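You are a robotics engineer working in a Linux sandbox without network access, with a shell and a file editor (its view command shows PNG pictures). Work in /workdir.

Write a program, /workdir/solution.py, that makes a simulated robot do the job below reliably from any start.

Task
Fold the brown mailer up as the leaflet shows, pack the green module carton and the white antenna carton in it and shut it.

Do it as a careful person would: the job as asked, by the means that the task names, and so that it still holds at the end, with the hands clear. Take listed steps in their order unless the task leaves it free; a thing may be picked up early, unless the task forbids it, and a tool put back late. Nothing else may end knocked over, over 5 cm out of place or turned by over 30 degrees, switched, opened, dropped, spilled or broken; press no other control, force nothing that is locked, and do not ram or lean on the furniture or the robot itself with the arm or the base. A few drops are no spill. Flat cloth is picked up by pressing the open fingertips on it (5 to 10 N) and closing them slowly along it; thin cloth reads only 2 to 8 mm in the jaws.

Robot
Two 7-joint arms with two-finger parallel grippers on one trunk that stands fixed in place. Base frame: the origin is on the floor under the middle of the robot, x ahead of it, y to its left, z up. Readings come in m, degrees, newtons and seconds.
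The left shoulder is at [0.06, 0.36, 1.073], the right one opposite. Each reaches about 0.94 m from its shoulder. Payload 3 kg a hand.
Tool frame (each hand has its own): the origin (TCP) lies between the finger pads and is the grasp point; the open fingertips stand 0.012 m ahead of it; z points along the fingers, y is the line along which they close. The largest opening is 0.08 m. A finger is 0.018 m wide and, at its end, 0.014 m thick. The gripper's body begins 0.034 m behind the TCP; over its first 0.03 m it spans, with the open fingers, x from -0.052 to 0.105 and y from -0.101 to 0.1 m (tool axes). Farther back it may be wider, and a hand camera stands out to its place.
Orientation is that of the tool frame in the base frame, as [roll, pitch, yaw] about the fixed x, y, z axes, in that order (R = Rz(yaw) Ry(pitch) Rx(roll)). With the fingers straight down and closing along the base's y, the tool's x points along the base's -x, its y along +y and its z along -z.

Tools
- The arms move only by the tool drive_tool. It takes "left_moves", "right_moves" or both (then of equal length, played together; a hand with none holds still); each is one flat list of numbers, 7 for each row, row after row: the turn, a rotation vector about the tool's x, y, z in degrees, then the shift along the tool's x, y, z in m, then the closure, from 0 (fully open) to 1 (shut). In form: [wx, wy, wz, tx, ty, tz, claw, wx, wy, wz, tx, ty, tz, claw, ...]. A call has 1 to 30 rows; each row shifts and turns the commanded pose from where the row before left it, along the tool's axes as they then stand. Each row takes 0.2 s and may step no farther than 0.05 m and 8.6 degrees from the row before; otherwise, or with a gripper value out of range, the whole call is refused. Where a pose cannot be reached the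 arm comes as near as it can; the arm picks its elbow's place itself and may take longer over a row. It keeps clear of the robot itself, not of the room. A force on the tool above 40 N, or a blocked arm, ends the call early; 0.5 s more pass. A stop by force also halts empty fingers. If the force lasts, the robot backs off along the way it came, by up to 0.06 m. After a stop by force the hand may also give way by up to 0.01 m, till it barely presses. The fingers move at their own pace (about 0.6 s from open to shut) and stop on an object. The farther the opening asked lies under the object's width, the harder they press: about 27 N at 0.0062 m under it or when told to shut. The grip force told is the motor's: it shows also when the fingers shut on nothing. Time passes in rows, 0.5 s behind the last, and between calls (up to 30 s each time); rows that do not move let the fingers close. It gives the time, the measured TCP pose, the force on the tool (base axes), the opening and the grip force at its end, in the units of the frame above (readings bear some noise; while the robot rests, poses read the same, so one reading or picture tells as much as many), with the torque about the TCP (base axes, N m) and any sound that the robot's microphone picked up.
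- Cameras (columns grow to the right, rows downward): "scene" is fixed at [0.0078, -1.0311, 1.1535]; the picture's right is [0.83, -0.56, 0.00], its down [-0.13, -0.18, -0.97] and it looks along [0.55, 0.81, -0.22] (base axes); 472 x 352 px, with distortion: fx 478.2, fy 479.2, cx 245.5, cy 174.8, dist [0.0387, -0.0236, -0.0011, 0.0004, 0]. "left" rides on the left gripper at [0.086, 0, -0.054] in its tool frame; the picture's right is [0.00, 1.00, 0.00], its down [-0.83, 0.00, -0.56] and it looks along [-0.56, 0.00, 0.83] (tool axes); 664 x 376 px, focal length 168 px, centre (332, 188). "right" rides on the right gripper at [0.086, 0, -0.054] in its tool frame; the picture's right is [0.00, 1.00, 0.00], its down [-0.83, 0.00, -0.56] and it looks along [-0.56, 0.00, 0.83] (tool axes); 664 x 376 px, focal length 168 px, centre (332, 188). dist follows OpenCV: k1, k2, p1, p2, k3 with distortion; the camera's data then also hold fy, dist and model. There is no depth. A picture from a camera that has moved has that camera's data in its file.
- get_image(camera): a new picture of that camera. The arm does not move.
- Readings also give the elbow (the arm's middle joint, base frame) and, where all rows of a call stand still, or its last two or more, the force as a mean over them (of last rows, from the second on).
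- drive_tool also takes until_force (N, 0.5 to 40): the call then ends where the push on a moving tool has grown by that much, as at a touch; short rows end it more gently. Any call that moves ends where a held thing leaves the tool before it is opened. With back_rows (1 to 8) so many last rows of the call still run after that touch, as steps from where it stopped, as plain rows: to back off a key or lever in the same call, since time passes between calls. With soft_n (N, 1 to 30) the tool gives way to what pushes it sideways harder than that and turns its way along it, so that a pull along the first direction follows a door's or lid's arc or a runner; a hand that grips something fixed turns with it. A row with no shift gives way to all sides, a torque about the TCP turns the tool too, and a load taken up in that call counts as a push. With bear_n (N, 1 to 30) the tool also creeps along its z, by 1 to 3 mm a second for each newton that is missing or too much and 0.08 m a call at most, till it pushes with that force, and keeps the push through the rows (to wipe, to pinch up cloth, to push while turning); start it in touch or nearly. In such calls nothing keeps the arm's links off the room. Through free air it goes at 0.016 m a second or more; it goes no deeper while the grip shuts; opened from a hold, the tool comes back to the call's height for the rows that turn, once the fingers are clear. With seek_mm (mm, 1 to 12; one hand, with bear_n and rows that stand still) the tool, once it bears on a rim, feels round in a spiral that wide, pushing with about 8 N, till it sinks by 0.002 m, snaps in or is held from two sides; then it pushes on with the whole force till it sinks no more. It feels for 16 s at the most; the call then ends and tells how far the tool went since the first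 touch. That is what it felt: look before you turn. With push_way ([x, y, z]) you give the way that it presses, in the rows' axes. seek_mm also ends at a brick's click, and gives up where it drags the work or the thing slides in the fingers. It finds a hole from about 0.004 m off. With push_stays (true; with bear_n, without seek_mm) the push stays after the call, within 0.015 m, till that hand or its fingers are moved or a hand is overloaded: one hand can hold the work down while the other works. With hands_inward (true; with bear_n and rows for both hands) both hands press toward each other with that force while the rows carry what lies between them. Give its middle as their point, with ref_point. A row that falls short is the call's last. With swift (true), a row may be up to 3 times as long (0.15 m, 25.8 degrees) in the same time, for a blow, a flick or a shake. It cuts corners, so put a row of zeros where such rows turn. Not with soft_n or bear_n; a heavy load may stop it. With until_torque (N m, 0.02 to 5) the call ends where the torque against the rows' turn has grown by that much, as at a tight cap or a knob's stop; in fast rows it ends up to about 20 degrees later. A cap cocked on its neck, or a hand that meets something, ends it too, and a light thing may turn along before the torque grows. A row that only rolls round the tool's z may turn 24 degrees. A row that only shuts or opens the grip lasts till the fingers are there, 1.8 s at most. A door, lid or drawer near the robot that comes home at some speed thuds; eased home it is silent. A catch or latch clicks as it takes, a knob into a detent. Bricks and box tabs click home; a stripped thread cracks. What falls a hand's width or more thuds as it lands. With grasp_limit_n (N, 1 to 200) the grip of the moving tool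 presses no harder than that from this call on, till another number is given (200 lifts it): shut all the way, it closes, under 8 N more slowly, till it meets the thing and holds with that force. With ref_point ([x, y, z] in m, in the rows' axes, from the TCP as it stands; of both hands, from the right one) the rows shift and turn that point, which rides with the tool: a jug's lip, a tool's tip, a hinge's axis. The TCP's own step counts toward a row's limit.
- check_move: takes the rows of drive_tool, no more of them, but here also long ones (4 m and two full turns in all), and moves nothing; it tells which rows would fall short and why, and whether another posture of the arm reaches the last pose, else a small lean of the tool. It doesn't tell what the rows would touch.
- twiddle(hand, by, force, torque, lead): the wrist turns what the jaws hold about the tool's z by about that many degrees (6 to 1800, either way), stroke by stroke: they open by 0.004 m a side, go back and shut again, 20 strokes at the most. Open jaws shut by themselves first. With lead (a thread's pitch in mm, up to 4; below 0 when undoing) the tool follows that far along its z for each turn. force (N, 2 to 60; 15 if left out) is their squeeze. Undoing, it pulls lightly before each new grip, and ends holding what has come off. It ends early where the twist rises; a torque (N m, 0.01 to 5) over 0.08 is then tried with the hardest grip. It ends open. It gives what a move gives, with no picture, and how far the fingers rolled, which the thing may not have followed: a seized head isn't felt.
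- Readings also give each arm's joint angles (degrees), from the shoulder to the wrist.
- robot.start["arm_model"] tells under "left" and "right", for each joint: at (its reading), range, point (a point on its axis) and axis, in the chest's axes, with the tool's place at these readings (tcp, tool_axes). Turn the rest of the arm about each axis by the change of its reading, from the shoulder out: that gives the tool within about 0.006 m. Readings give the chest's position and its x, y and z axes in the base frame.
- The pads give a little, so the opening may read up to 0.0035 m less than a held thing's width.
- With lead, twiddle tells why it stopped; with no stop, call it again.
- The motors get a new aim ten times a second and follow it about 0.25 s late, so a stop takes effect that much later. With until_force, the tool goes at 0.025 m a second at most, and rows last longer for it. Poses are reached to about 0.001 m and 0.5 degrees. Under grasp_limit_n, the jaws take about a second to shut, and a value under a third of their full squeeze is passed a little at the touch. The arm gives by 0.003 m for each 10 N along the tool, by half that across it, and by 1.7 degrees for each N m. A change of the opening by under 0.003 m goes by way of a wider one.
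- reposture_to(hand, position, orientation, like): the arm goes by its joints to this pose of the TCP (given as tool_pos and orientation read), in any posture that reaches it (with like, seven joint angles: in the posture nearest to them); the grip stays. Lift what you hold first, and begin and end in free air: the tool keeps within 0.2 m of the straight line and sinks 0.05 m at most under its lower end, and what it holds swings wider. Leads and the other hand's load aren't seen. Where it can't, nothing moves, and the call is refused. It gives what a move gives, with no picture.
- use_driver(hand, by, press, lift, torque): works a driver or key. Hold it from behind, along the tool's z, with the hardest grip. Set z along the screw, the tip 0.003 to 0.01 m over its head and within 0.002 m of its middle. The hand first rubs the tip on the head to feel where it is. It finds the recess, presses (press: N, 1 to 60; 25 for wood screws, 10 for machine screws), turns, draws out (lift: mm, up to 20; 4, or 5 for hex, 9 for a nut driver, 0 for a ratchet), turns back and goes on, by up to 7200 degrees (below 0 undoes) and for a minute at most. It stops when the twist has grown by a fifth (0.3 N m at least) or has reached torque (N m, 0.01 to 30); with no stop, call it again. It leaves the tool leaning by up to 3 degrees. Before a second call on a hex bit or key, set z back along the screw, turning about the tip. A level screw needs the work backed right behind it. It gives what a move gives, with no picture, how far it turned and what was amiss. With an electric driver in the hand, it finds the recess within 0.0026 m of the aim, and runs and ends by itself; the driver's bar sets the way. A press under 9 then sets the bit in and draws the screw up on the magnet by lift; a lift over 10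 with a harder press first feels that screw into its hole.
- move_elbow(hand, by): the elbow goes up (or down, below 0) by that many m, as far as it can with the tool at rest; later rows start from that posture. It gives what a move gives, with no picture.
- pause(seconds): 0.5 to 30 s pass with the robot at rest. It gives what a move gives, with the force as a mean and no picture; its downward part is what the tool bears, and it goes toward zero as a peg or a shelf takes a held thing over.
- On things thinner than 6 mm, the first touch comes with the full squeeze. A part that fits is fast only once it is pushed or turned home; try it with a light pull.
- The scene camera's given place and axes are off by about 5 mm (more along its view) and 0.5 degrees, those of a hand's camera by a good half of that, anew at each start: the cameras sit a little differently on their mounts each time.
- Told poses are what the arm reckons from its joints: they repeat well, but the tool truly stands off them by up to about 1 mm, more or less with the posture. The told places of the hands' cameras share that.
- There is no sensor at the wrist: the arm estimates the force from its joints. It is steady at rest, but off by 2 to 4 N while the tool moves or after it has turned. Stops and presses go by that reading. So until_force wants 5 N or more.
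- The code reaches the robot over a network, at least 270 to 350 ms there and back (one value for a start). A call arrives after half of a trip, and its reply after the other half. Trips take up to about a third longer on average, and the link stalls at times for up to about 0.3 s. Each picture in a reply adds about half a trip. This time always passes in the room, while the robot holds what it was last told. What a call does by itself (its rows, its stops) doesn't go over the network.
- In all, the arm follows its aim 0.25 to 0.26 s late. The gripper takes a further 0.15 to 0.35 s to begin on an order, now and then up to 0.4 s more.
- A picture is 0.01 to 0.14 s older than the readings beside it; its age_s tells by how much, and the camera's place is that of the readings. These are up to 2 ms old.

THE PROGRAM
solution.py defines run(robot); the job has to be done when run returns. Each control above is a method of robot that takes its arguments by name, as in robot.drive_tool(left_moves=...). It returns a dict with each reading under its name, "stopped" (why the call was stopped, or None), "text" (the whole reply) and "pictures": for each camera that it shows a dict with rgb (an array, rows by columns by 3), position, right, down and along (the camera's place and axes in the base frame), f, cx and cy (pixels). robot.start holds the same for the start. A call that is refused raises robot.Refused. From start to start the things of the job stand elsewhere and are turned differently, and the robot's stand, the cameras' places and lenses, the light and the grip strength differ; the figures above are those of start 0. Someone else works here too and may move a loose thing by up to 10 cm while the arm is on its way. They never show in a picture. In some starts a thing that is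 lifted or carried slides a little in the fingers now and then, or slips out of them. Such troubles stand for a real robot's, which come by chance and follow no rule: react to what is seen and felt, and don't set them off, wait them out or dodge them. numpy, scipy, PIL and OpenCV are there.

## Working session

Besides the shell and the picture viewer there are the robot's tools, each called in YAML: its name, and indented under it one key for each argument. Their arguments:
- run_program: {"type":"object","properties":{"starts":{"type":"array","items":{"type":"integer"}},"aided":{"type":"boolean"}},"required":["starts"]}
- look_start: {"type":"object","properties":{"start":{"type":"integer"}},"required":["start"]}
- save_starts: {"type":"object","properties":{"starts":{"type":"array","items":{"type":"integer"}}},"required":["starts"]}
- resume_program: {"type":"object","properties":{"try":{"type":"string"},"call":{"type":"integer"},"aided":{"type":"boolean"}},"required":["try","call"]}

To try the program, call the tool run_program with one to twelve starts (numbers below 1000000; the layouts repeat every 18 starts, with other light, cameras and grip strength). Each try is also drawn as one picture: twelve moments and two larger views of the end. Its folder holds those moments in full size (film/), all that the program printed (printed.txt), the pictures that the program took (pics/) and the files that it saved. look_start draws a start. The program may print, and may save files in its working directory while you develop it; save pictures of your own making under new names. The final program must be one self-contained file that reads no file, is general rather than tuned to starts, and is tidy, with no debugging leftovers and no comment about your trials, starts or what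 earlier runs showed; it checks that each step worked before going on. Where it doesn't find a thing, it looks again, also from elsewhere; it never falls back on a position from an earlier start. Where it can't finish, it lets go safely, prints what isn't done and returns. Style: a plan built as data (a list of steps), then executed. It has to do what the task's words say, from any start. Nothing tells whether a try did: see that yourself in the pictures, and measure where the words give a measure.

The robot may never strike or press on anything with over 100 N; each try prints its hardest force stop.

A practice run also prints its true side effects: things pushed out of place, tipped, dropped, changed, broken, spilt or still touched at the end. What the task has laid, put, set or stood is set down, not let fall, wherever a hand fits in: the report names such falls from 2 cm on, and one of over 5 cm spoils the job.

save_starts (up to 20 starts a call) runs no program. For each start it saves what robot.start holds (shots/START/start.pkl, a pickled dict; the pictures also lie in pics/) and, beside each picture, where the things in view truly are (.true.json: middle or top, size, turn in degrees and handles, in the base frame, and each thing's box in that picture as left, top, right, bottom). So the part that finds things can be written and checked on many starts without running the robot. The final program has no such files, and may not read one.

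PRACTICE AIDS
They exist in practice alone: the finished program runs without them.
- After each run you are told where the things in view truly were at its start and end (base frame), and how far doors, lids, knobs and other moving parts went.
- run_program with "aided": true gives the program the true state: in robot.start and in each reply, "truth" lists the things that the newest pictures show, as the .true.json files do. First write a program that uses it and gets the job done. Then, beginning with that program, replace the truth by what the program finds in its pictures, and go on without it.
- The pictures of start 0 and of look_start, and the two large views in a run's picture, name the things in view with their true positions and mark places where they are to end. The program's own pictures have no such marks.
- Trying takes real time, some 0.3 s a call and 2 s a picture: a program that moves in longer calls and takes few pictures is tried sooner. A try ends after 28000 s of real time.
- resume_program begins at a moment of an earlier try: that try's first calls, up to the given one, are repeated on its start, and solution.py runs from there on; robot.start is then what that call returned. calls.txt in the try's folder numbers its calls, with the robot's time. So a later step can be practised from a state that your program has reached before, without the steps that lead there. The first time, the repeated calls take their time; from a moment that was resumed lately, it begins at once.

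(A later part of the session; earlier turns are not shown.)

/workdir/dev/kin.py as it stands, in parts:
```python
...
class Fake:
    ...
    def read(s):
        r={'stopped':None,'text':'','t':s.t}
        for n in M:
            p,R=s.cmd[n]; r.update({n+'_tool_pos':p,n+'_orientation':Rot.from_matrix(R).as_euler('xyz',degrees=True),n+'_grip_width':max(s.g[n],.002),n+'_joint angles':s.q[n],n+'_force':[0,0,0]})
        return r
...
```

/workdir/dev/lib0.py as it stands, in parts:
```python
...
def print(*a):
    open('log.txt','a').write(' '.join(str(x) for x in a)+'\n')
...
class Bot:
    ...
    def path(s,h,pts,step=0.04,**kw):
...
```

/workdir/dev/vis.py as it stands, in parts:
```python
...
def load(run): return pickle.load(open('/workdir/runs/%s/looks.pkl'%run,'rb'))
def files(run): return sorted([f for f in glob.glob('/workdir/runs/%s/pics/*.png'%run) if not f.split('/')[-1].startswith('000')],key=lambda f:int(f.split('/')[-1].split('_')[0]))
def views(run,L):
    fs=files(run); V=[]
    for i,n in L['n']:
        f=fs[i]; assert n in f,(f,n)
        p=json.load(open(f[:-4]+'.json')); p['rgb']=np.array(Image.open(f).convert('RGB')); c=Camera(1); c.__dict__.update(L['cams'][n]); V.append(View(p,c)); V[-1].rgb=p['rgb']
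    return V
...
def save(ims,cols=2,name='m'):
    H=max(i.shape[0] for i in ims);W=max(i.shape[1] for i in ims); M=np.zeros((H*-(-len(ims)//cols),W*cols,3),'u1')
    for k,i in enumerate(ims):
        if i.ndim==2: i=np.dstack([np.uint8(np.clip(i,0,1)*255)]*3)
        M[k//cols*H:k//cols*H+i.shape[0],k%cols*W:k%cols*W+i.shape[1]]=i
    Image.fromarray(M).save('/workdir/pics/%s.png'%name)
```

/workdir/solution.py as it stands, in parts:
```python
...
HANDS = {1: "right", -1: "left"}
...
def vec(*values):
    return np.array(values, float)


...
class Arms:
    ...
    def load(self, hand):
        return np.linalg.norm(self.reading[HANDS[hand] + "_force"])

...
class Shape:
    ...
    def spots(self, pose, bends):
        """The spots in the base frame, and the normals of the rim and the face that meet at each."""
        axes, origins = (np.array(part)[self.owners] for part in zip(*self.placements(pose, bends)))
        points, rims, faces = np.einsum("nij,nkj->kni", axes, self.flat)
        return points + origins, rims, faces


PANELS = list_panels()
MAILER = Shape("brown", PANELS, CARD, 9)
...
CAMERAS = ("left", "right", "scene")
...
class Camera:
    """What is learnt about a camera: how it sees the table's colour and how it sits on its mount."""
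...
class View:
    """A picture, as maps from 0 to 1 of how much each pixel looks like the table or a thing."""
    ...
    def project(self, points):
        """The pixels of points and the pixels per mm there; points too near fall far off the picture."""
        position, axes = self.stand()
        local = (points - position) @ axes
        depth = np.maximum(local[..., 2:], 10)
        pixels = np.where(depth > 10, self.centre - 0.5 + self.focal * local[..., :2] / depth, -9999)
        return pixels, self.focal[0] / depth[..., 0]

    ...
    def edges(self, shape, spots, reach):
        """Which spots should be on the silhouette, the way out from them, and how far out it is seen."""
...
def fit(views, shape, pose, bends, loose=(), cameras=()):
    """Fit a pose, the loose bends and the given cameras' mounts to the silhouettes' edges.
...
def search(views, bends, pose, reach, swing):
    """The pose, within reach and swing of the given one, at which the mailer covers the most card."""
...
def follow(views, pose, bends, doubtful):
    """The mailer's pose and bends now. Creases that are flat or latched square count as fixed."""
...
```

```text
Trouble in 'fold the back wall': the panel stands at 24 degrees
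Trouble in 'fold the back wall': the panel stands at 24 degrees
Trouble in 'fold the back wall': the panel stands at 24 degrees
Not done: fold the back wall; fold the front wall; fold the right back ear; fold the right front ear; fold the left back ear; fold the left front ear; keep the room clear; lift the right side wall; set the back wall upright; lock the right side wall; lift the left side wall; lock the left side wall; pack the green module carton; pack the white antenna carton; fold the tuck flap; fold the right wing; fold the left wing; shut the lid; press the lid home

start 5036: the program ran to its end; ended at 1098 s after 492 calls; force stops 0; side effects: none; picture: runs/096_start5036/film.png
truly, at the start (base frame, m): brown mailer middle [0.566, 0.126, 0.741], turned 57.0 degrees; green module carton middle [0.509, 0.427, 0.749], turned 52.0 degrees; brown mailer inside top [0.563, 0.129, 0.743], turned 57.0 degrees; white antenna carton middle [0.394, -0.137, 0.749], turned -97.0 degrees; brown mailer left inner wall middle [0.459, -0.041, 0.741], turned to 0.0 degrees (shut 90.0, open 0.0); brown mailer left wall top middle [0.477, -0.012, 0.741], turned to 0.0 degrees (shut 90.0, open 0.0); brown mailer left outer wall middle [0.496, 0.017, 0.741], turned to 0.0 degrees (shut 90.0, open 0.0); brown mailer left front ear middle [0.577, -0.026, 0.741], turned to -0.0 degrees (shut 90.0, open 0.0); brown mailer left back ear middle [0.423, 0.073, 0.741], turned to 0.0 degrees (shut 90.0, open 0.0); brown mailer right lid wing middle [0.47, 0.32, 0.741], turned to 0.0 degrees (shut 90.0, open 0.0); brown mailer lid middle [0.411, 0.226, 0.741], turned to 0.0 degrees (shut 90.0, open 0.0); brown mailer front wall middle [0.644, 0.076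, 0.741], turned to 0.0 degrees (shut 90.0, open 0.0); brown mailer tuck flap middle [0.337, 0.274, 0.741], turned to -0.0 degrees (shut 90.0, open 0.0); brown mailer right back ear middle [0.555, 0.279, 0.741], turned to 0.0 degrees (shut 90.0, open 0.0); brown mailer left lid wing middle [0.351, 0.134, 0.741], turned to 0.0 degrees (shut 90.0, open 0.0); brown mailer back wall middle [0.488, 0.177, 0.741], turned to -0.0 degrees (shut 90.0, open 0.0)
truly, at the end (base frame, m): brown mailer middle [0.427, -0.023, 0.741], turned -91.0 degrees; red test lead middle [0.681, -0.42, 0.743]; brown mailer right wall top middle [0.426, -0.118, 0.805], turned to 90.1 degrees (shut 90.0, open 0.0); brown mailer right outer wall middle [0.426, -0.121, 0.773], turned to 89.6 degrees (shut 90.0, open 0.0); brown mailer right lid wing middle [0.426, -0.107, 0.779], turned to 96.6 degrees (shut 90.0, open 0.0); yellow test lead middle [0.681, -0.48, 0.743]; brown mailer left wall top middle [0.428, 0.072, 0.804], turned to 90.8 degrees (shut 90.0, open 0.0); brown mailer left outer wall middle [0.428, 0.076, 0.773], turned to 89.6 degrees (shut 90.0, open 0.0); blue test plug middle [0.559, 0.555, 0.746], turned 90.0 degrees; brown mailer left inner wall middle [0.428, 0.068, 0.773], turned to 88.6 degrees (shut 90.0, open 0.0); green test lead middle [0.681, -0.54, 0.743]; brown mailer back wall middle [0.488, -0.024, 0.773], turned to 91.2 degrees (shut 90.0, open 0.0); brown mailer lid middle [0.427, -0.023, 0.803], turned to 90.5 degrees (shut 90.0, open 0.0); blue test plug middle [0.559, 0.595, 0.746], turned 90.0 degrees; blue test lead middle [0.68, 0.575, 0.743]; mailer leaflet middle [0.861, 0.149, 0.873], turned -94.0 degrees
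truly, parts that move: brown mailer left inner wall turns from 90 (shut) to 0 (open) degrees: 0 at the start, 0 to 106 on the way, 88.6 at the end; brown mailer left wall top turns from 90 (shut) to 0 (open) degrees: 0 at the start, -0.6 to 90.9 on the way, 90.8 at the end; brown mailer left outer wall turns from 90 (shut) to 0 (open) degrees: 0 at the start, -2.8 to 90.4 on the way, 89.6 at the end; brown mailer left front ear turns from 90 (shut) to 0 (open) degrees: -0 at the start, -51.2 to 172 on the way, 89.5 at the end; brown mailer left back ear turns from 90 (shut) to 0 (open) degrees: 0 at the start, -42.1 to 172 on the way, 89.9 at the end; brown mailer right lid wing turns from 90 (shut) to 0 (open) degrees: 0 at the start, -1.5 to 172 on the way, 96.6 at the end; brown mailer lid turns from 90 (shut) to 0 (open) degrees: 0 at the start, -1.3 to 90.5 on the way, 90.5 at the end; brown mailer front wall turns from 90 (shut) to 0 (open) degrees: 0 at the start, 0 to 154.1 on the way, 89.1 at the end
The mailer is folded, packed and shut.

start 5037: the program ran to its end; ended at 1018 s after 470 calls; force stops 0; side effects: none; picture: runs/096_start5037/film.png
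truly, at the start (base frame, m): brown mailer middle [0.538, 0.004, 0.741], turned -70.0 degrees; green module carton middle [0.604, 0.268, 0.749], turned 74.0 degrees; brown mailer inside top [0.542, 0.006, 0.743], turned -70.0 degrees; white antenna carton middle [0.815, -0.248, 0.749], turned -87.0 degrees; brown mailer left inner wall middle [0.469, 0.191, 0.741], turned to 0.0 degrees (shut 90.0, open 0.0); brown mailer right inner wall middle [0.608, -0.182, 0.741], turned to 0.0 degrees (shut 90.0, open 0.0); brown mailer right wall top middle [0.596, -0.15, 0.741], turned to 0.0 degrees (shut 90.0, open 0.0); brown mailer left wall top middle [0.481, 0.159, 0.741], turned to 0.0 degrees (shut 90.0, open 0.0); brown mailer left back ear middle [0.582, 0.151, 0.741], turned to 0.0 degrees (shut 90.0, open 0.0); brown mailer right outer wall middle [0.584, -0.117, 0.741], turned to 0.0 degrees (shut 90.0, open 0.0); brown mailer left outer wall middle [0.493, 0.126, 0.741], turned to 0.0 degrees (shut 90.0, open 0.0); brown mailer right front ear middle [0.495, -0.142, 0.741], turned to -0.0 degrees (shut 90.0, open 0.0); brown mailer left lid wing middle [0.674, 0.173, 0.741], turned to 0.0 degrees (shut 90.0, open 0.0); brown mailer right back ear middle [0.667, -0.078, 0.741], turned to 0.0 degrees (shut 90.0, open 0.0); brown mailer left front ear middle [0.41, 0.087, 0.741], turned to -0.0 degrees (shut 90.0, open 0.0); brown mailer back wall middle [0.626, 0.037, 0.741], turned to -0.0 degrees (shut 90.0, open 0.0)
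truly, at the end (base frame, m): brown mailer right wall top middle [0.48, -0.095, 0.805], turned to 89.6 degrees (shut 90.0, open 0.0); brown mailer left wall top middle [0.481, 0.096, 0.805], turned to 90.2 degrees (shut 90.0, open 0.0); brown mailer right outer wall middle [0.48, -0.098, 0.773], turned to 89.6 degrees (shut 90.0, open 0.0); brown mailer left outer wall middle [0.481, 0.099, 0.773], turned to 89.6 degrees (shut 90.0, open 0.0); brown mailer left inner wall middle [0.481, 0.092, 0.773], turned to 89.1 degrees (shut 90.0, open 0.0); brown mailer lid middle [0.481, 0.001, 0.802], turned to 91.0 degrees (shut 90.0, open 0.0); brown mailer back wall middle [0.541, 0.0, 0.773], turned to 91.2 degrees (shut 90.0, open 0.0); brown mailer front wall middle [0.419, 0.001, 0.773], turned to 89.1 degrees (shut 90.0, open 0.0); red test lead middle [0.831, -0.52, 0.743]; grey test lead middle [0.83, 0.535, 0.743]; yellow test lead middle [0.831, -0.58, 0.743]; black test lead middle [0.83, 0.595, 0.743]
truly, parts that move: brown mailer left inner wall turns from 90 (shut) to 0 (open) degrees: 0 at the start, 0 to 109.5 on the way, 89.1 at the end; brown mailer right inner wall turns from 90 (shut) to 0 (open) degrees: 0 at the start, -0.1 to 108.4 on the way, 89.7 at the end; brown mailer right wall top turns from 90 (shut) to 0 (open) degrees: 0 at the start, -0.5 to 99.1 on the way, 89.6 at the end; brown mailer left wall top turns from 90 (shut) to 0 (open) degrees: 0 at the start, -0.5 to 91.3 on the way, 90.2 at the end; brown mailer left back ear turns from 90 (shut) to 0 (open) degrees: 0 at the start, -40.2 to 171.8 on the way, 89.6 at the end; brown mailer right outer wall turns from 90 (shut) to 0 (open) degrees: 0 at the start, 0 to 90.4 on the way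, 89.6 at the end; brown mailer left outer wall turns from 90 (shut) to 0 (open) degrees: 0 at the start, -3.2 to 90.4 on the way, 89.6 at the end; brown mailer right front ear turns from 90 (shut) to 0 (open) degrees: -0 at the start, -46.4 to 172 on the way, 89.5 at the end
The mailer is folded, packed and shut.

start 5038: the program ran to its end; ended at 1056 s after 470 calls; force stops 0; side effects: none; picture: runs/096_start5038/film.png
truly, at the start (base frame, m): brown mailer middle [0.527, 0.043, 0.741], turned -133.0 degrees; green module carton middle [0.734, 0.329, 0.749], turned -116.0 degrees; brown mailer inside top [0.529, 0.04, 0.743], turned -133.0 degrees; white antenna carton middle [0.637, -0.385, 0.749], turned -20.0 degrees; brown mailer right lid wing middle [0.586, -0.165, 0.741], turned to 0.0 degrees (shut 90.0, open 0.0); brown mailer right back ear middle [0.509, -0.109, 0.741], turned to 0.0 degrees (shut 90.0, open 0.0); brown mailer right wall top middle [0.413, -0.077, 0.741], turned to 0.0 degrees (shut 90.0, open 0.0); brown mailer right outer wall middle [0.437, -0.052, 0.741], turned to 0.0 degrees (shut 90.0, open 0.0); brown mailer right inner wall middle [0.39, -0.102, 0.741], turned to 0.0 degrees (shut 90.0, open 0.0); brown mailer lid middle [0.661, -0.084, 0.741], turned to 0.0 degrees (shut 90.0, open 0.0); brown mailer back wall middle [0.594, -0.021, 0.741], turned to -0.0 degrees (shut 90.0, open 0.0); brown mailer tuck flap middle [0.724, -0.144, 0.741], turned to -0.0 degrees (shut 90.0, open 0.0); brown mailer right front ear middle [0.376, 0.016, 0.741], turned to -0.0 degrees (shut 90.0, open 0.0); brown mailer left lid wing middle [0.737, -0.004, 0.741], turned to 0.0 degrees (shut 90.0, open 0.0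); brown mailer left back ear middle [0.677, 0.069, 0.741], turned to 0.0 degrees (shut 90.0, open 0.0); brown mailer front wall middle [0.459, 0.106, 0.741], turned to 0.0 degrees (shut 90.0, open 0.0)
truly, at the end (base frame, m): brown mailer left wall top middle [0.471, 0.111, 0.805], turned to 89.8 degrees (shut 90.0, open 0.0); blue test plug middle [0.659, 0.455, 0.746], turned 90.0 degrees; brown mailer left outer wall middle [0.471, 0.114, 0.773], turned to 89.6 degrees (shut 90.0, open 0.0); brown mailer left inner wall middle [0.471, 0.107, 0.774], turned to 89.5 degrees (shut 90.0, open 0.0); brown mailer right wall top middle [0.467, -0.08, 0.805], turned to 89.9 degrees (shut 90.0, open 0.0); blue test plug middle [0.659, 0.495, 0.746], turned 90.0 degrees; brown mailer right outer wall middle [0.467, -0.083, 0.773], turned to 89.6 degrees (shut 90.0, open 0.0); red test plug middle [0.659, -0.5, 0.746], turned 90.0 degrees; brown mailer right inner wall middle [0.467, -0.076, 0.774], turned to 89.5 degrees (shut 90.0, open 0.0); grey test plug middle [0.659, 0.515, 0.746], turned 90.0 degrees; red test plug middle [0.659, -0.54, 0.746], turned 90.0 degrees; grey test plug middle [0.659, 0.555, 0.746], turned 90.0 degrees; brown mailer lid middle [0.469, 0.016, 0.802], turned to 91.1 degrees (shut 90.0, open 0.0); brown mailer back wall middle [0.53, 0.014, 0.773], turned to 91.1 degrees (shut 90.0, open 0.0); blue test lead middle [0.78, 0.475, 0.743]; black test plug middle [0.659, 0.575, 0.746], turned 90.0 degrees
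truly, parts that move: brown mailer right lid wing turns from 90 (shut) to 0 (open) degrees: 0 at the start, -1.5 to 172 on the way, 97 at the end; brown mailer right back ear turns from 90 (shut) to 0 (open) degrees: 0 at the start, -43.9 to 172 on the way, 89.5 at the end; brown mailer right wall top turns from 90 (shut) to 0 (open) degrees: 0 at the start, -0.5 to 99.3 on the way, 89.9 at the end; brown mailer right outer wall turns from 90 (shut) to 0 (open) degrees: 0 at the start, -0.2 to 90.4 on the way, 89.6 at the end; brown mailer right inner wall turns from 90 (shut) to 0 (open) degrees: 0 at the start, 0 to 108.5 on the way, 89.5 at the end; brown mailer lid turns from 90 (shut) to 0 (open) degrees: 0 at the start, -1.8 to 91.1 on the way, 91.1 at the end; brown mailer back wall turns from 90 (shut) to 0 (open) degrees: -0 at the start, -0 to 151.9 on the way, 91.1 at the end; brown mailer tuck flap turns from 90 (shut) to 0 (open) degrees: -0 at the start, -0.2 to 114.8 on the way, 88.5 at the end
Trouble in 'pack the white antenna carton': the white carton is not under the hand
The mailer is folded, packed and shut.

start 5039: the program ran to its end; ended at 1074 s after 487 calls; force stops 0; side effects: none; picture: runs/096_start5039/film.png
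truly, at the start (base frame, m): brown mailer middle [0.553, 0.015, 0.741], turned -115.0 degrees; green module carton middle [0.656, 0.349, 0.749], turned 47.0 degrees; brown mailer inside top [0.557, 0.014, 0.743], turned -115.0 degrees; white antenna carton middle [0.557, -0.29, 0.749], turned -49.0 degrees; brown mailer right back ear middle [0.586, -0.134, 0.741], turned to 0.0 degrees (shut 90.0, open 0.0); brown mailer right lid wing middle [0.676, -0.162, 0.741], turned to 0.0 degrees (shut 90.0, open 0.0); brown mailer right inner wall middle [0.47, -0.166, 0.741], turned to 0.0 degrees (shut 90.0, open 0.0); brown mailer right wall top middle [0.485, -0.135, 0.741], turned to 0.0 degrees (shut 90.0, open 0.0); brown mailer left front ear middle [0.521, 0.165, 0.741], turned to -0.0 degrees (shut 90.0, open 0.0); brown mailer right outer wall middle [0.499, -0.103, 0.741], turned to 0.0 degrees (shut 90.0, open 0.0); brown mailer left inner wall middle [0.636, 0.197, 0.741], turned to 0.0 degrees (shut 90.0, open 0.0); brown mailer left wall top middle [0.622, 0.165, 0.741], turned to 0.0 degrees (shut 90.0, open 0.0); brown mailer left outer wall middle [0.607, 0.134, 0.741], turned to 0.0 degrees (shut 90.0, open 0.0); brown mailer back wall middle [0.638, -0.023, 0.741], turned to -0.0 degrees (shut 90.0, open 0.0); brown mailer lid middle [0.721, -0.061, 0.741], turned to 0.0 degrees (shut 90.0, open 0.0); brown mailer right front ear middle [0.419, -0.058, 0.741], turned to -0.0 degrees (shut 90.0, open 0.0)
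truly, at the end (base frame, m): brown mailer middle [0.471, 0.013, 0.741], turned -91.0 degrees; brown mailer left wall top middle [0.473, 0.108, 0.805], turned to 90.3 degrees (shut 90.0, open 0.0); brown mailer left outer wall middle [0.473, 0.111, 0.773], turned to 89.6 degrees (shut 90.0, open 0.0); brown mailer left inner wall middle [0.473, 0.104, 0.773], turned to 89.1 degrees (shut 90.0, open 0.0); brown mailer right wall top middle [0.469, -0.082, 0.805], turned to 89.4 degrees (shut 90.0, open 0.0); blue test plug middle [0.709, 0.455, 0.746], turned 90.0 degrees; brown mailer right outer wall middle [0.469, -0.086, 0.773], turned to 89.6 degrees (shut 90.0, open 0.0); blue test plug middle [0.709, 0.495, 0.746], turned 90.0 degrees; grey test plug middle [0.709, 0.515, 0.746], turned 90.0 degrees; brown mailer lid middle [0.471, 0.013, 0.802], turned to 91.0 degrees (shut 90.0, open 0.0); brown mailer back wall middle [0.532, 0.012, 0.773], turned to 91.2 degrees (shut 90.0, open 0.0); grey test plug middle [0.709, 0.555, 0.746], turned 90.0 degrees; black test plug middle [0.709, 0.575, 0.746], turned 90.0 degrees; brown mailer front wall middle [0.409, 0.014, 0.773], turned to 89.1 degrees (shut 90.0, open 0.0); blue test lead middle [0.83, 0.475, 0.743]; black test plug middle [0.709, 0.615, 0.746], turned 90.0 degrees
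truly, parts that move: brown mailer right back ear turns from 90 (shut) to 0 (open) degrees: 0 at the start, -43.8 to 172 on the way, 89.5 at the end; brown mailer right lid wing turns from 90 (shut) to 0 (open) degrees: 0 at the start, -1.5 to 171.9 on the way, 98.3 at the end; brown mailer right inner wall turns from 90 (shut) to 0 (open) degrees: 0 at the start, 0 to 108.9 on the way, 90 at the end; brown mailer right wall top turns from 90 (shut) to 0 (open) degrees: 0 at the start, -0.5 to 99.2 on the way, 89.4 at the end; brown mailer left front ear turns from 90 (shut) to 0 (open) degrees: -0 at the start, -50.5 to 172 on the way, 89.5 at the end; brown mailer right outer wall turns from 90 (shut) to 0 (open) degrees: 0 at the start, 0 to 90.4 on the way, 89.6 at the end; brown mailer left inner wall turns from 90 (shut) to 0 (open) degrees: 0 at the start, 0 to 109.8 on the way, 89.1 at the end; brown mailer left wall top turns from 90 (shut) to 0 (open) degrees: 0 at the start, -0.6 to 91.4 on the way, 90.3 at the end
Trouble in 'pack the green module carton': stopped in row 8 (left hand): the held thing left the tool; the commanded pose is now the measured one
The mailer is folded, packed and shut.
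```

```bash
cd /workdir; for s in 5034 5035; do ls runs/096_start$s/pics/*.png | xargs -n1 basename | sed 's/.png//; s/_left/l/; s/_right/r/; s/_scene/s/' | tr '\n' ' '; echo; done; sed -n 60,165p runs/096_start5035/calls.txt | awk '{printf "%s:%s:%s ", $1,$2,substr($4,1,3)}'
```

```text
000l 000r 000s 005l 006r 009l 010r 014l 015r 016s 017l 019r 020s 023l 043l 044r 045s 047r 053r 072l 073r 074s 082l 083r 084s 086l 087r 088s 098l 099r 100s 101l 102r 103s 105l 106r 107s 161l 162r 163s 177l 178r 179s 193l 194r 195s 212l 213r 214s 230l 231r 232s 253l 255r 256s 259l 260r 261s 263l 264r 265s 283l 284r 285s 288l 289r 290s 292l 293r 294s 312l 313r 314s 317l 318r 319s 321l 322r 323s 341l 342r 343s 346l 347r 348s 350l 351r 352s 370l 371r 372s 375l 376r 377s 
000l 000r 000s 005l 006r 009l 010r 015l 016r 017s 018l 020r 021s 025r 044l 045r 046s 053l 055r 056s 057l 058r 059s 061l 063r 064s 120l 121r 122s 138l 139r 140s 142l 143r 144s 161l 162r 163s 166l 167r 168s 170l 171r 172s 189l 190r 191s 194l 195r 196s 198l 199r 200s 215l 216r 217s 220l 221r 222s 224l 225r 226s 241l 242r 243s 246l 247r 248s 
60:109.4:dri 61:110.5:dri 62:111.6:dri 63:112.8:dri 64:113.8:dri 65:114.9:dri 66:116.1:dri 67:119.6:dri 68:121.6:dri 69:122.9:dri 70:127.4:dri 71:129.1:dri 72:133.0:dri 73:134.4:dri 74:136.2:dri 75:141.1:dri 76:143.3:dri 77:147.2:dri 78:148.6:dri 79:151.3:dri 80:158.2:dri 81:160.6:dri 82:163.6:dri 83:165.3:dri 84:167.0:dri 85:171.4:dri 86:173.9:dri 87:175.6:dri 88:177.3:dri 89:180.0:dri 90:181.5:dri 91:184.0:dri 92:186.4:dri 93:187.9:dri 94:190.9:dri 95:193.0:rep 96:193.4:get 97:193.9:get 98:194.6:get 99:201.8:dri 100:203.7:dri 101:210.6:dri 102:217.4:dri 103:219.0:dri 104:220.4:dri 105:221.5:dri 106:222.5:dri 107:224.2:dri 108:231.0:dri 109:232.5:dri 110:235.0:dri 111:235.4:get 112:236.0:get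 113:236.6:get 114:239.2:dri 115:239.6:get 116:240.2:get 117:240.8:get 118:242.6:dri 119:245.1:dri 120:251.8:dri 121:253.8:dri 122:260.6:dri 123:267.5:dri 124:271.0:dri 125:274.8:dri 126:287.7:pau 127:294.6:dri 128:301.4:dri 129:308.3:dri 130:308.7:get 131:309.2:get 132:309.8:get 133:312.1:dri 134:315.4:dri 135:315.7:get 136:316.3:get 137:316.8:get 138:319.4:dri 139:319.8:get 140:320.3:get 141:321.0:get 142:323.6:dri 143:326.2:dri 144:332.7:dri 145:334.5:dri 146:341.4:dri 147:348.4:dri 148:352.0:dri 149:355.9:dri 150:368.7:pau 151:375.8:dri 152:382.7:dri 153:389.6:dri 154:391.2:rep 155:391.5:get 156:392.1:get 157:392.7:get 158:395.1:dri 159:397.6:dri 160:398.0:get 161:398.6:get 162:399.2:get 163:401.9:dri 164:402.3:get 165:402.8:get 
```

View /workdir/runs/096_start5035/film.png

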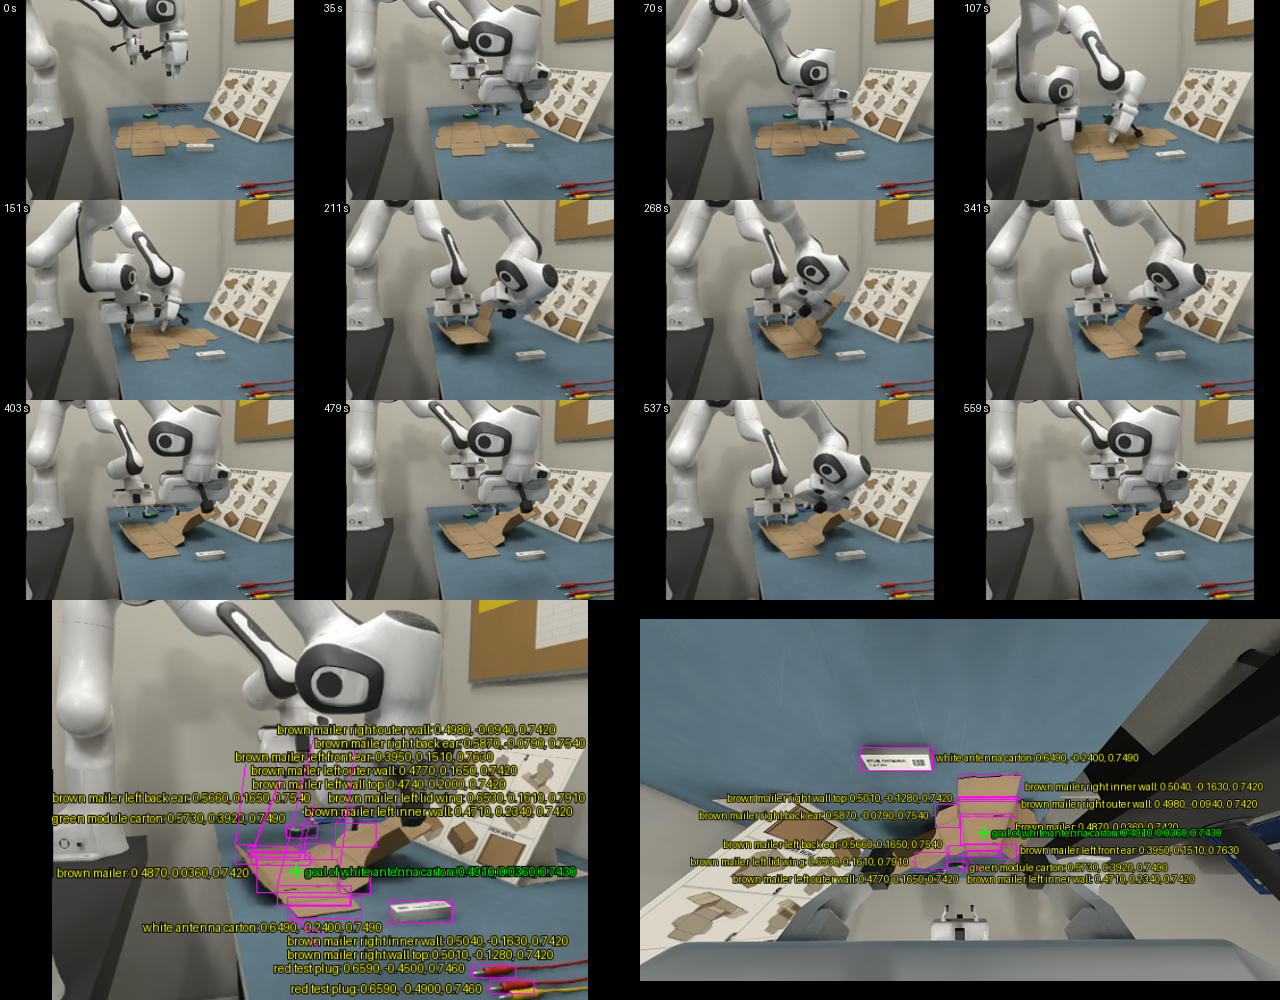

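View /workdir/runs/096_start5034/film.png

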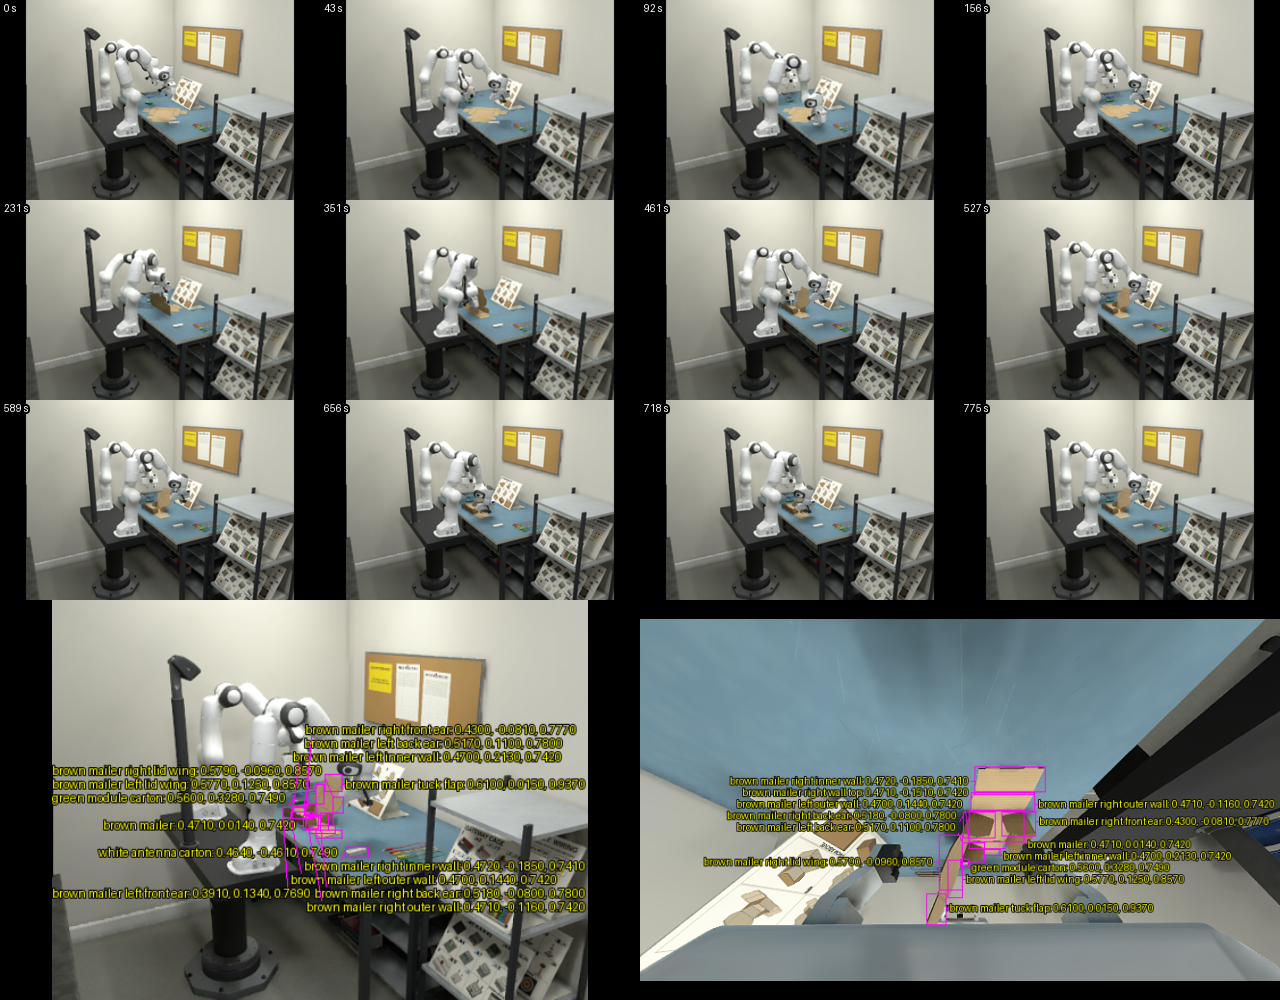

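```bash
cd /workdir && cat > dev/off2.py <<'E'
import sys,json,pickle,glob
sys.path.insert(0,'/workdir')
import solution as S
from solution import *
from PIL import Image
np.set_printoptions(precision=2,suppress=True,linewidth=200)
class Run:
    def __init__(s,name):
        s.r='/workdir/runs/%s/pics/'%name; s.cams={n:Camera(2 if n=='scene' else 1) for n in CAMERAS}
        s.fs=sorted(f.split('/')[-1][:-4] for f in glob.glob(s.r+'*.png'))[3:]
        s.b={n:0. for n in PANELS}; views=s.V(*s.fs[:7])
        pose=fit(views,MAILER,search(views[2:],s.b,vec(560,0,0),288,180),s.b)[0]
        s.pose,_,sh=fit(views,MAILER,pose,s.b,cameras=list(s.cams.values())); print(name,s.pose,sh)
    def V(s,*ns):
        o=[]
        for n in ns:
            p=json.load(open(s.r+n+'.json')); p['rgb']=np.array(Image.open(s.r+n+'.png').convert('RGB')); o.append(View(p,s.cams[n.split('_')[1]])); o[-1].rgb=p['rgb']
        return o
    def T(s,k):
        i=[int(f[:3]) for f in s.fs].index(k); return s.V(*s.fs[i:i+3])
    def see(s,k,*d,**kw):
        v=s.T(k); SH.clear()
        try: s.pose,s.b=follow(v,s.pose,s.b,d)
        except Trouble as e: print('TROUBLE')
        print(k,s.pose,{n:round(float(x),1) for n,x in s.b.items() if x not in(0,90)},'|',SH); return v
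    def draw(s,v,pose,b):
        o=[]
        for w in v:
            im=w.rgb.copy(); sp=MAILER.spots(pose,b); ch,_,seen=w.edges(MAILER,sp,2)
            im=cv2.resize(im,None,fx=2,fy=2)
            for p,x in zip(w.project(sp[0][ch])[0],seen): cv2.circle(im,tuple(int(a) for a in 2*p+.5),2,(255,0,0) if np.isnan(x) else (0,255,0),-1)
            c=im.shape[1]//2; o.append(cv2.resize(im[:700,c-350:c+350],(520,520)))
        return np.hstack(o)
SH=[];_f=S.fit
def f2(*a,**k):
    r=_f(*a,**k); SH.append((*[round(float(x),1) for x in r[0]],round(float(r[1]['back'])),round(float(r[2]),2))); return r
S.fit=f2
E
cat > /tmp/a.py <<'E'
exec(open('/workdir/dev/off2.py').read())
R=Run('096_start5034'); R.pose=vec(470,10,0); R.see(105); R.b.update(front=50,back=35); R.see(161,'back')
R.b.update({('back ear',s):-20 for s in HANDS},back=91); R.see(177,'back')
R.b.update({('front ear',s):-20 for s in HANDS},front=91); R.see(193,'front')
R.b['back ear',1]=90; R.see(212,'back'); R.b['front ear',1]=90; R.see(230,'front')
R.b['back ear',-1]=90; v=R.see(253,'back'); v2=R.see(259,'back',('back ear',-1)); p,b=R.pose,dict(R.b); R.see(263); R.b['back ear',-1]=90; R.see(283,'back')
Image.fromarray(np.vstack([R.draw(v,p,b),R.draw(v2,p,b)])).save('/workdir/pics/v5034.png')
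E
cat > /tmp/b.py <<'E'
exec(open('/workdir/dev/off2.py').read())
R=Run('096_start5035'); R.see(44); R.pose=vec(470,10,0); R.see(53); R.see(61); R.b.update(front=50,back=35); v=R.see(120,'back'); a=R.draw(v,R.pose,R.b)
v=R.see(138,'back'); a2=R.draw(v,R.pose,R.b); R.see(142); R.see(166,'back',('wing',1)); R.b['wing',1]=0; R.see(138,'back',('wing',1))
f=sorted(glob.glob('/workdir/runs/096_start5035/film/*')); print(f)
fr=np.hstack([np.array(Image.open(x).convert('RGB').crop((120,100,370,350)).resize((520,520))) for x in [x for x in f if x.endswith('png')][4:7]])
Image.fromarray(np.vstack([a,a2,fr])).save('/workdir/pics/v5035.png')
E
(OMP_NUM_THREADS=1 timeout 170 python3 /tmp/a.py > /tmp/a.out 2>&1 &  OMP_NUM_THREADS=1 timeout 170 python3 /tmp/b.py > /tmp/b.out 2>&1; wait); cat /tmp/a.out /tmp/b.out; awk '/STEP 5 /{p=1} /STEP 7 /{p=0} p' $(ls -d runs/092_* | head -1)/log.txt | tail -22| cut -c1-170
```

```text
096_start5034 [ 550.67  -53.14 -128.21] 0.7862232779097387
105 [463.69  14.72  -0.68] {} | [(463.7, 14.7, -0.7, 0, 0.53)]
161 [465.3   14.59  -0.66] {'front': 50.1, 'back': 33.8} | [(465.3, 14.6, -0.7, 34, 0.41), (465.3, 14.6, -0.7, 34, 0.41), (465.3, 14.6, -0.7, 34, 0.41), (465.3, 14.6, -0.7, 34, 0.41)]
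177 [464.95  15.54  -0.74] {'front': 49.3, 'back': 91.9, ('back ear', 1): -20.4, ('back ear', -1): -20.2} | [(465.0, 15.6, -0.8, 92, 0.43), (465.0, 15.5, -0.7, 92, 0.43), (465.0, 15.6, -0.8, 92, 0.43), (465.0, 15.5, -0.7, 92, 0.43)]
193 [470.09  15.74   0.54] {'front': 90.8, 'back': 90.6, ('front ear', 1): -21.2, ('back ear', 1): -20.3, ('front ear', -1): -14.0, ('back ear', -1): -20.7} | [(470.0, 15.8, 0.5, 91, 0.45), (470.1, 15.7, 0.5, 91, 0.45), (470.0, 15.8, 0.5, 91, 0.45), (470.1, 15.7, 0.5, 91, 0.45)]
212 [470.45  15.78   0.38] {'front': 90.3, 'back': 72.3, ('front ear', 1): -21.4, ('front ear', -1): -14.5, ('back ear', -1): -17.4} | [(470.4, 15.6, 0.4, 72, 0.4), (470.5, 15.8, 0.4, 72, 0.4), (470.4, 15.6, 0.4, 72, 0.4), (470.5, 15.8, 0.4, 72, 0.4)]
230 [470.12  15.88   0.33] {'front': 75.0, 'back': 75.5, ('front ear', -1): -19.5, ('back ear', -1): -17.8} | [(470.1, 15.8, 0.3, 76, 0.4), (470.1, 15.9, 0.3, 76, 0.4), (481.6, 10.4, -5.7, 78, 0.28), (481.9, 11.2, -5.8, 78, 0.28)]
TROUBLE
253 [470.12  15.88   0.33] {'front': 75.0, 'back': 75.5, ('front ear', -1): -19.5} | [(470.7, 14.8, 0.1, 126, 0.19), (470.7, 14.7, 0.1, 127, 0.18), (487.4, 20.5, 8.2, 134, 0.13), (490.0, 18.5, 12.3, 135, 0.11), (487.4, 20.5, 8.2, 134, 0.13), (490.0, 18.5, 12.3, 135, 0.11)]
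259 [470.71  14.74   0.23] {'front': 78.9, 'back': 69.7, ('front ear', -1): -21.9, ('back ear', -1): 99.8} | [(470.7, 14.8, 0.2, 70, 0.52), (470.7, 14.7, 0.2, 70, 0.52)]
263 [470.74  14.93   0.1 ] {'front': 79.3, 'back': 70.0, ('front ear', -1): -22.0, ('back ear', -1): 98.6} | [(470.7, 14.9, 0.1, 70, 0.45), (470.7, 14.9, 0.1, 70, 0.45)]
TROUBLE
283 [470.74  14.93   0.1 ] {'front': 79.3, 'back': 70.0, ('front ear', -1): -22.0} | [(470.8, 14.3, 0.2, 127, 0.19), (470.9, 14.2, 0.2, 127, 0.19), (470.8, 14.3, 0.2, 127, 0.19), (470.9, 14.2, 0.2, 127, 0.19), (470.8, 14.3, 0.2, 127, 0.19), (470.9, 14.2, 0.2, 127, 0.19)]
096_start5035 [489.35  59.85  -8.37] 0.9119777158774374
44 [489.33  60.07  -8.37] {} | [(489.3, 60.1, -8.4, 0, 0.83)]
53 [463.21  19.02  -1.2 ] {} | [(463.2, 19.0, -1.2, 0, 0.96)]
61 [463.32  18.15  -1.08] {} | [(463.3, 18.1, -1.1, 0, 0.86)]
120 [469.65  17.42  -1.15] {'front': 47.0, 'back': 29.0} | [(469.7, 17.4, -1.1, 29, 0.75), (469.6, 17.4, -1.1, 29, 0.76)]
138 [486.78  35.48   4.73] {'front': 44.8, 'back': 55.7} | [(486.7, 35.5, 4.7, 56, 0.69), (486.8, 35.5, 4.7, 56, 0.69)]
142 [486.53  35.64   4.79] {'front': 44.9, 'back': 55.3} | [(486.5, 35.6, 4.8, 55, 0.66)]
166 [487.12  35.92   4.73] {'front': 44.8, 'back': 23.3, ('wing', 1): 58.0} | [(487.1, 35.9, 4.7, 23, 0.79), (487.1, 35.9, 4.7, 23, 0.79)]
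138 [486.71  35.76   4.72] {'front': 44.9, 'back': 55.7, ('wing', 1): 57.6} | [(486.7, 35.7, 4.7, 56, 0.79), (486.7, 35.8, 4.7, 56, 0.79)]
['/workdir/runs/096_start5035/film/00_0s.png', '/workdir/runs/096_start5035/film/01_35s.png', '/workdir/runs/096_start5035/film/02_70s.png', '/workdir/runs/096_start5035/film/03_107s.png', '/workdir/runs/096_start5035/film/04_151s.png', '/workdir/runs/096_start5035/film/05_211s.png', '/workdir/runs/096_start5035/film/06_268s.png', '/workdir/runs/096_start5035/film/07_341s.png', '/workdir/runs/096_start5035/film/08_403s.png', '/workdir/runs/096_start5035/film/09_479s.png', '/workdir/runs/096_start5035/film/10_537s.png', '/workdir/runs/096_start5035/film/11_559s.png']
256.2 R 58 -61 48 90 0 0 0 w2.7 | box=(465,20,744,-2,3) fw=87
257.6 R 58 -61 43 90 0 0 0 w2.7 | box=(466,20,742,-2,0) fw=89
259.4 L -190 0 50 -90 -22 0 66 | 
260.8 L -190 0 14 -90 -22 0 66 | 
263.4 L -190 0 -2 -90 -22 0 66 err [-0.2  0.9  7.6] | 
265.4 R 58 -61 43 90 0 0 80 | fw=51
266.8 R 58 -61 88 90 0 0 80 | 
270.4 R 318 106 170 92 20 1 80 | 
272.9 reposture 1 [0.2 0.5 0.4 0.  0.  0.2] [1, 6, 1, 136, 30, 42, -111]
   see#15 [465.8  21.   -1.5] 0.63 bw=33/33 | 
STEP 6 fold the back wall 276.3
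282.8 R 165 194 130 -90 55 0 0 | 
284.6 R 165 194 31 -90 55 0 0 | 
291.4 R 108 114 137 -90 57 21 0 | box=(466,22,759,-2,7) bw=68 l=2 liw=3 low=2 lwt=2 rlw=6
298.2 R 65 2 106 -90 33 32 0 | box=(465,21,742,-2,0) bw=122 l=5 liw=0 low=0 lwt=0 rlw=2
301.6 R 30 38 52 -90 20 32 0 | bw=125 l=2
305.4 R 30 13 28 -90 20 28 0 err [0.1 6.1 8.6] | bw=145 lbe=-16 rbe=-16
325.0 R 102 51 141 -90 48 28 0 | bw=99 lbe=-22 rbe=-22
331.8 R 190 127 132 -90 58 20 0 | bw=91
338.6 R 314 103 169 85 21 1 77 | 
340.1 R 318 103 170 91 20 1 80 | 
   see#16 [465.4  21.2  -1.9] 0.69 bw=92/90 | 
```

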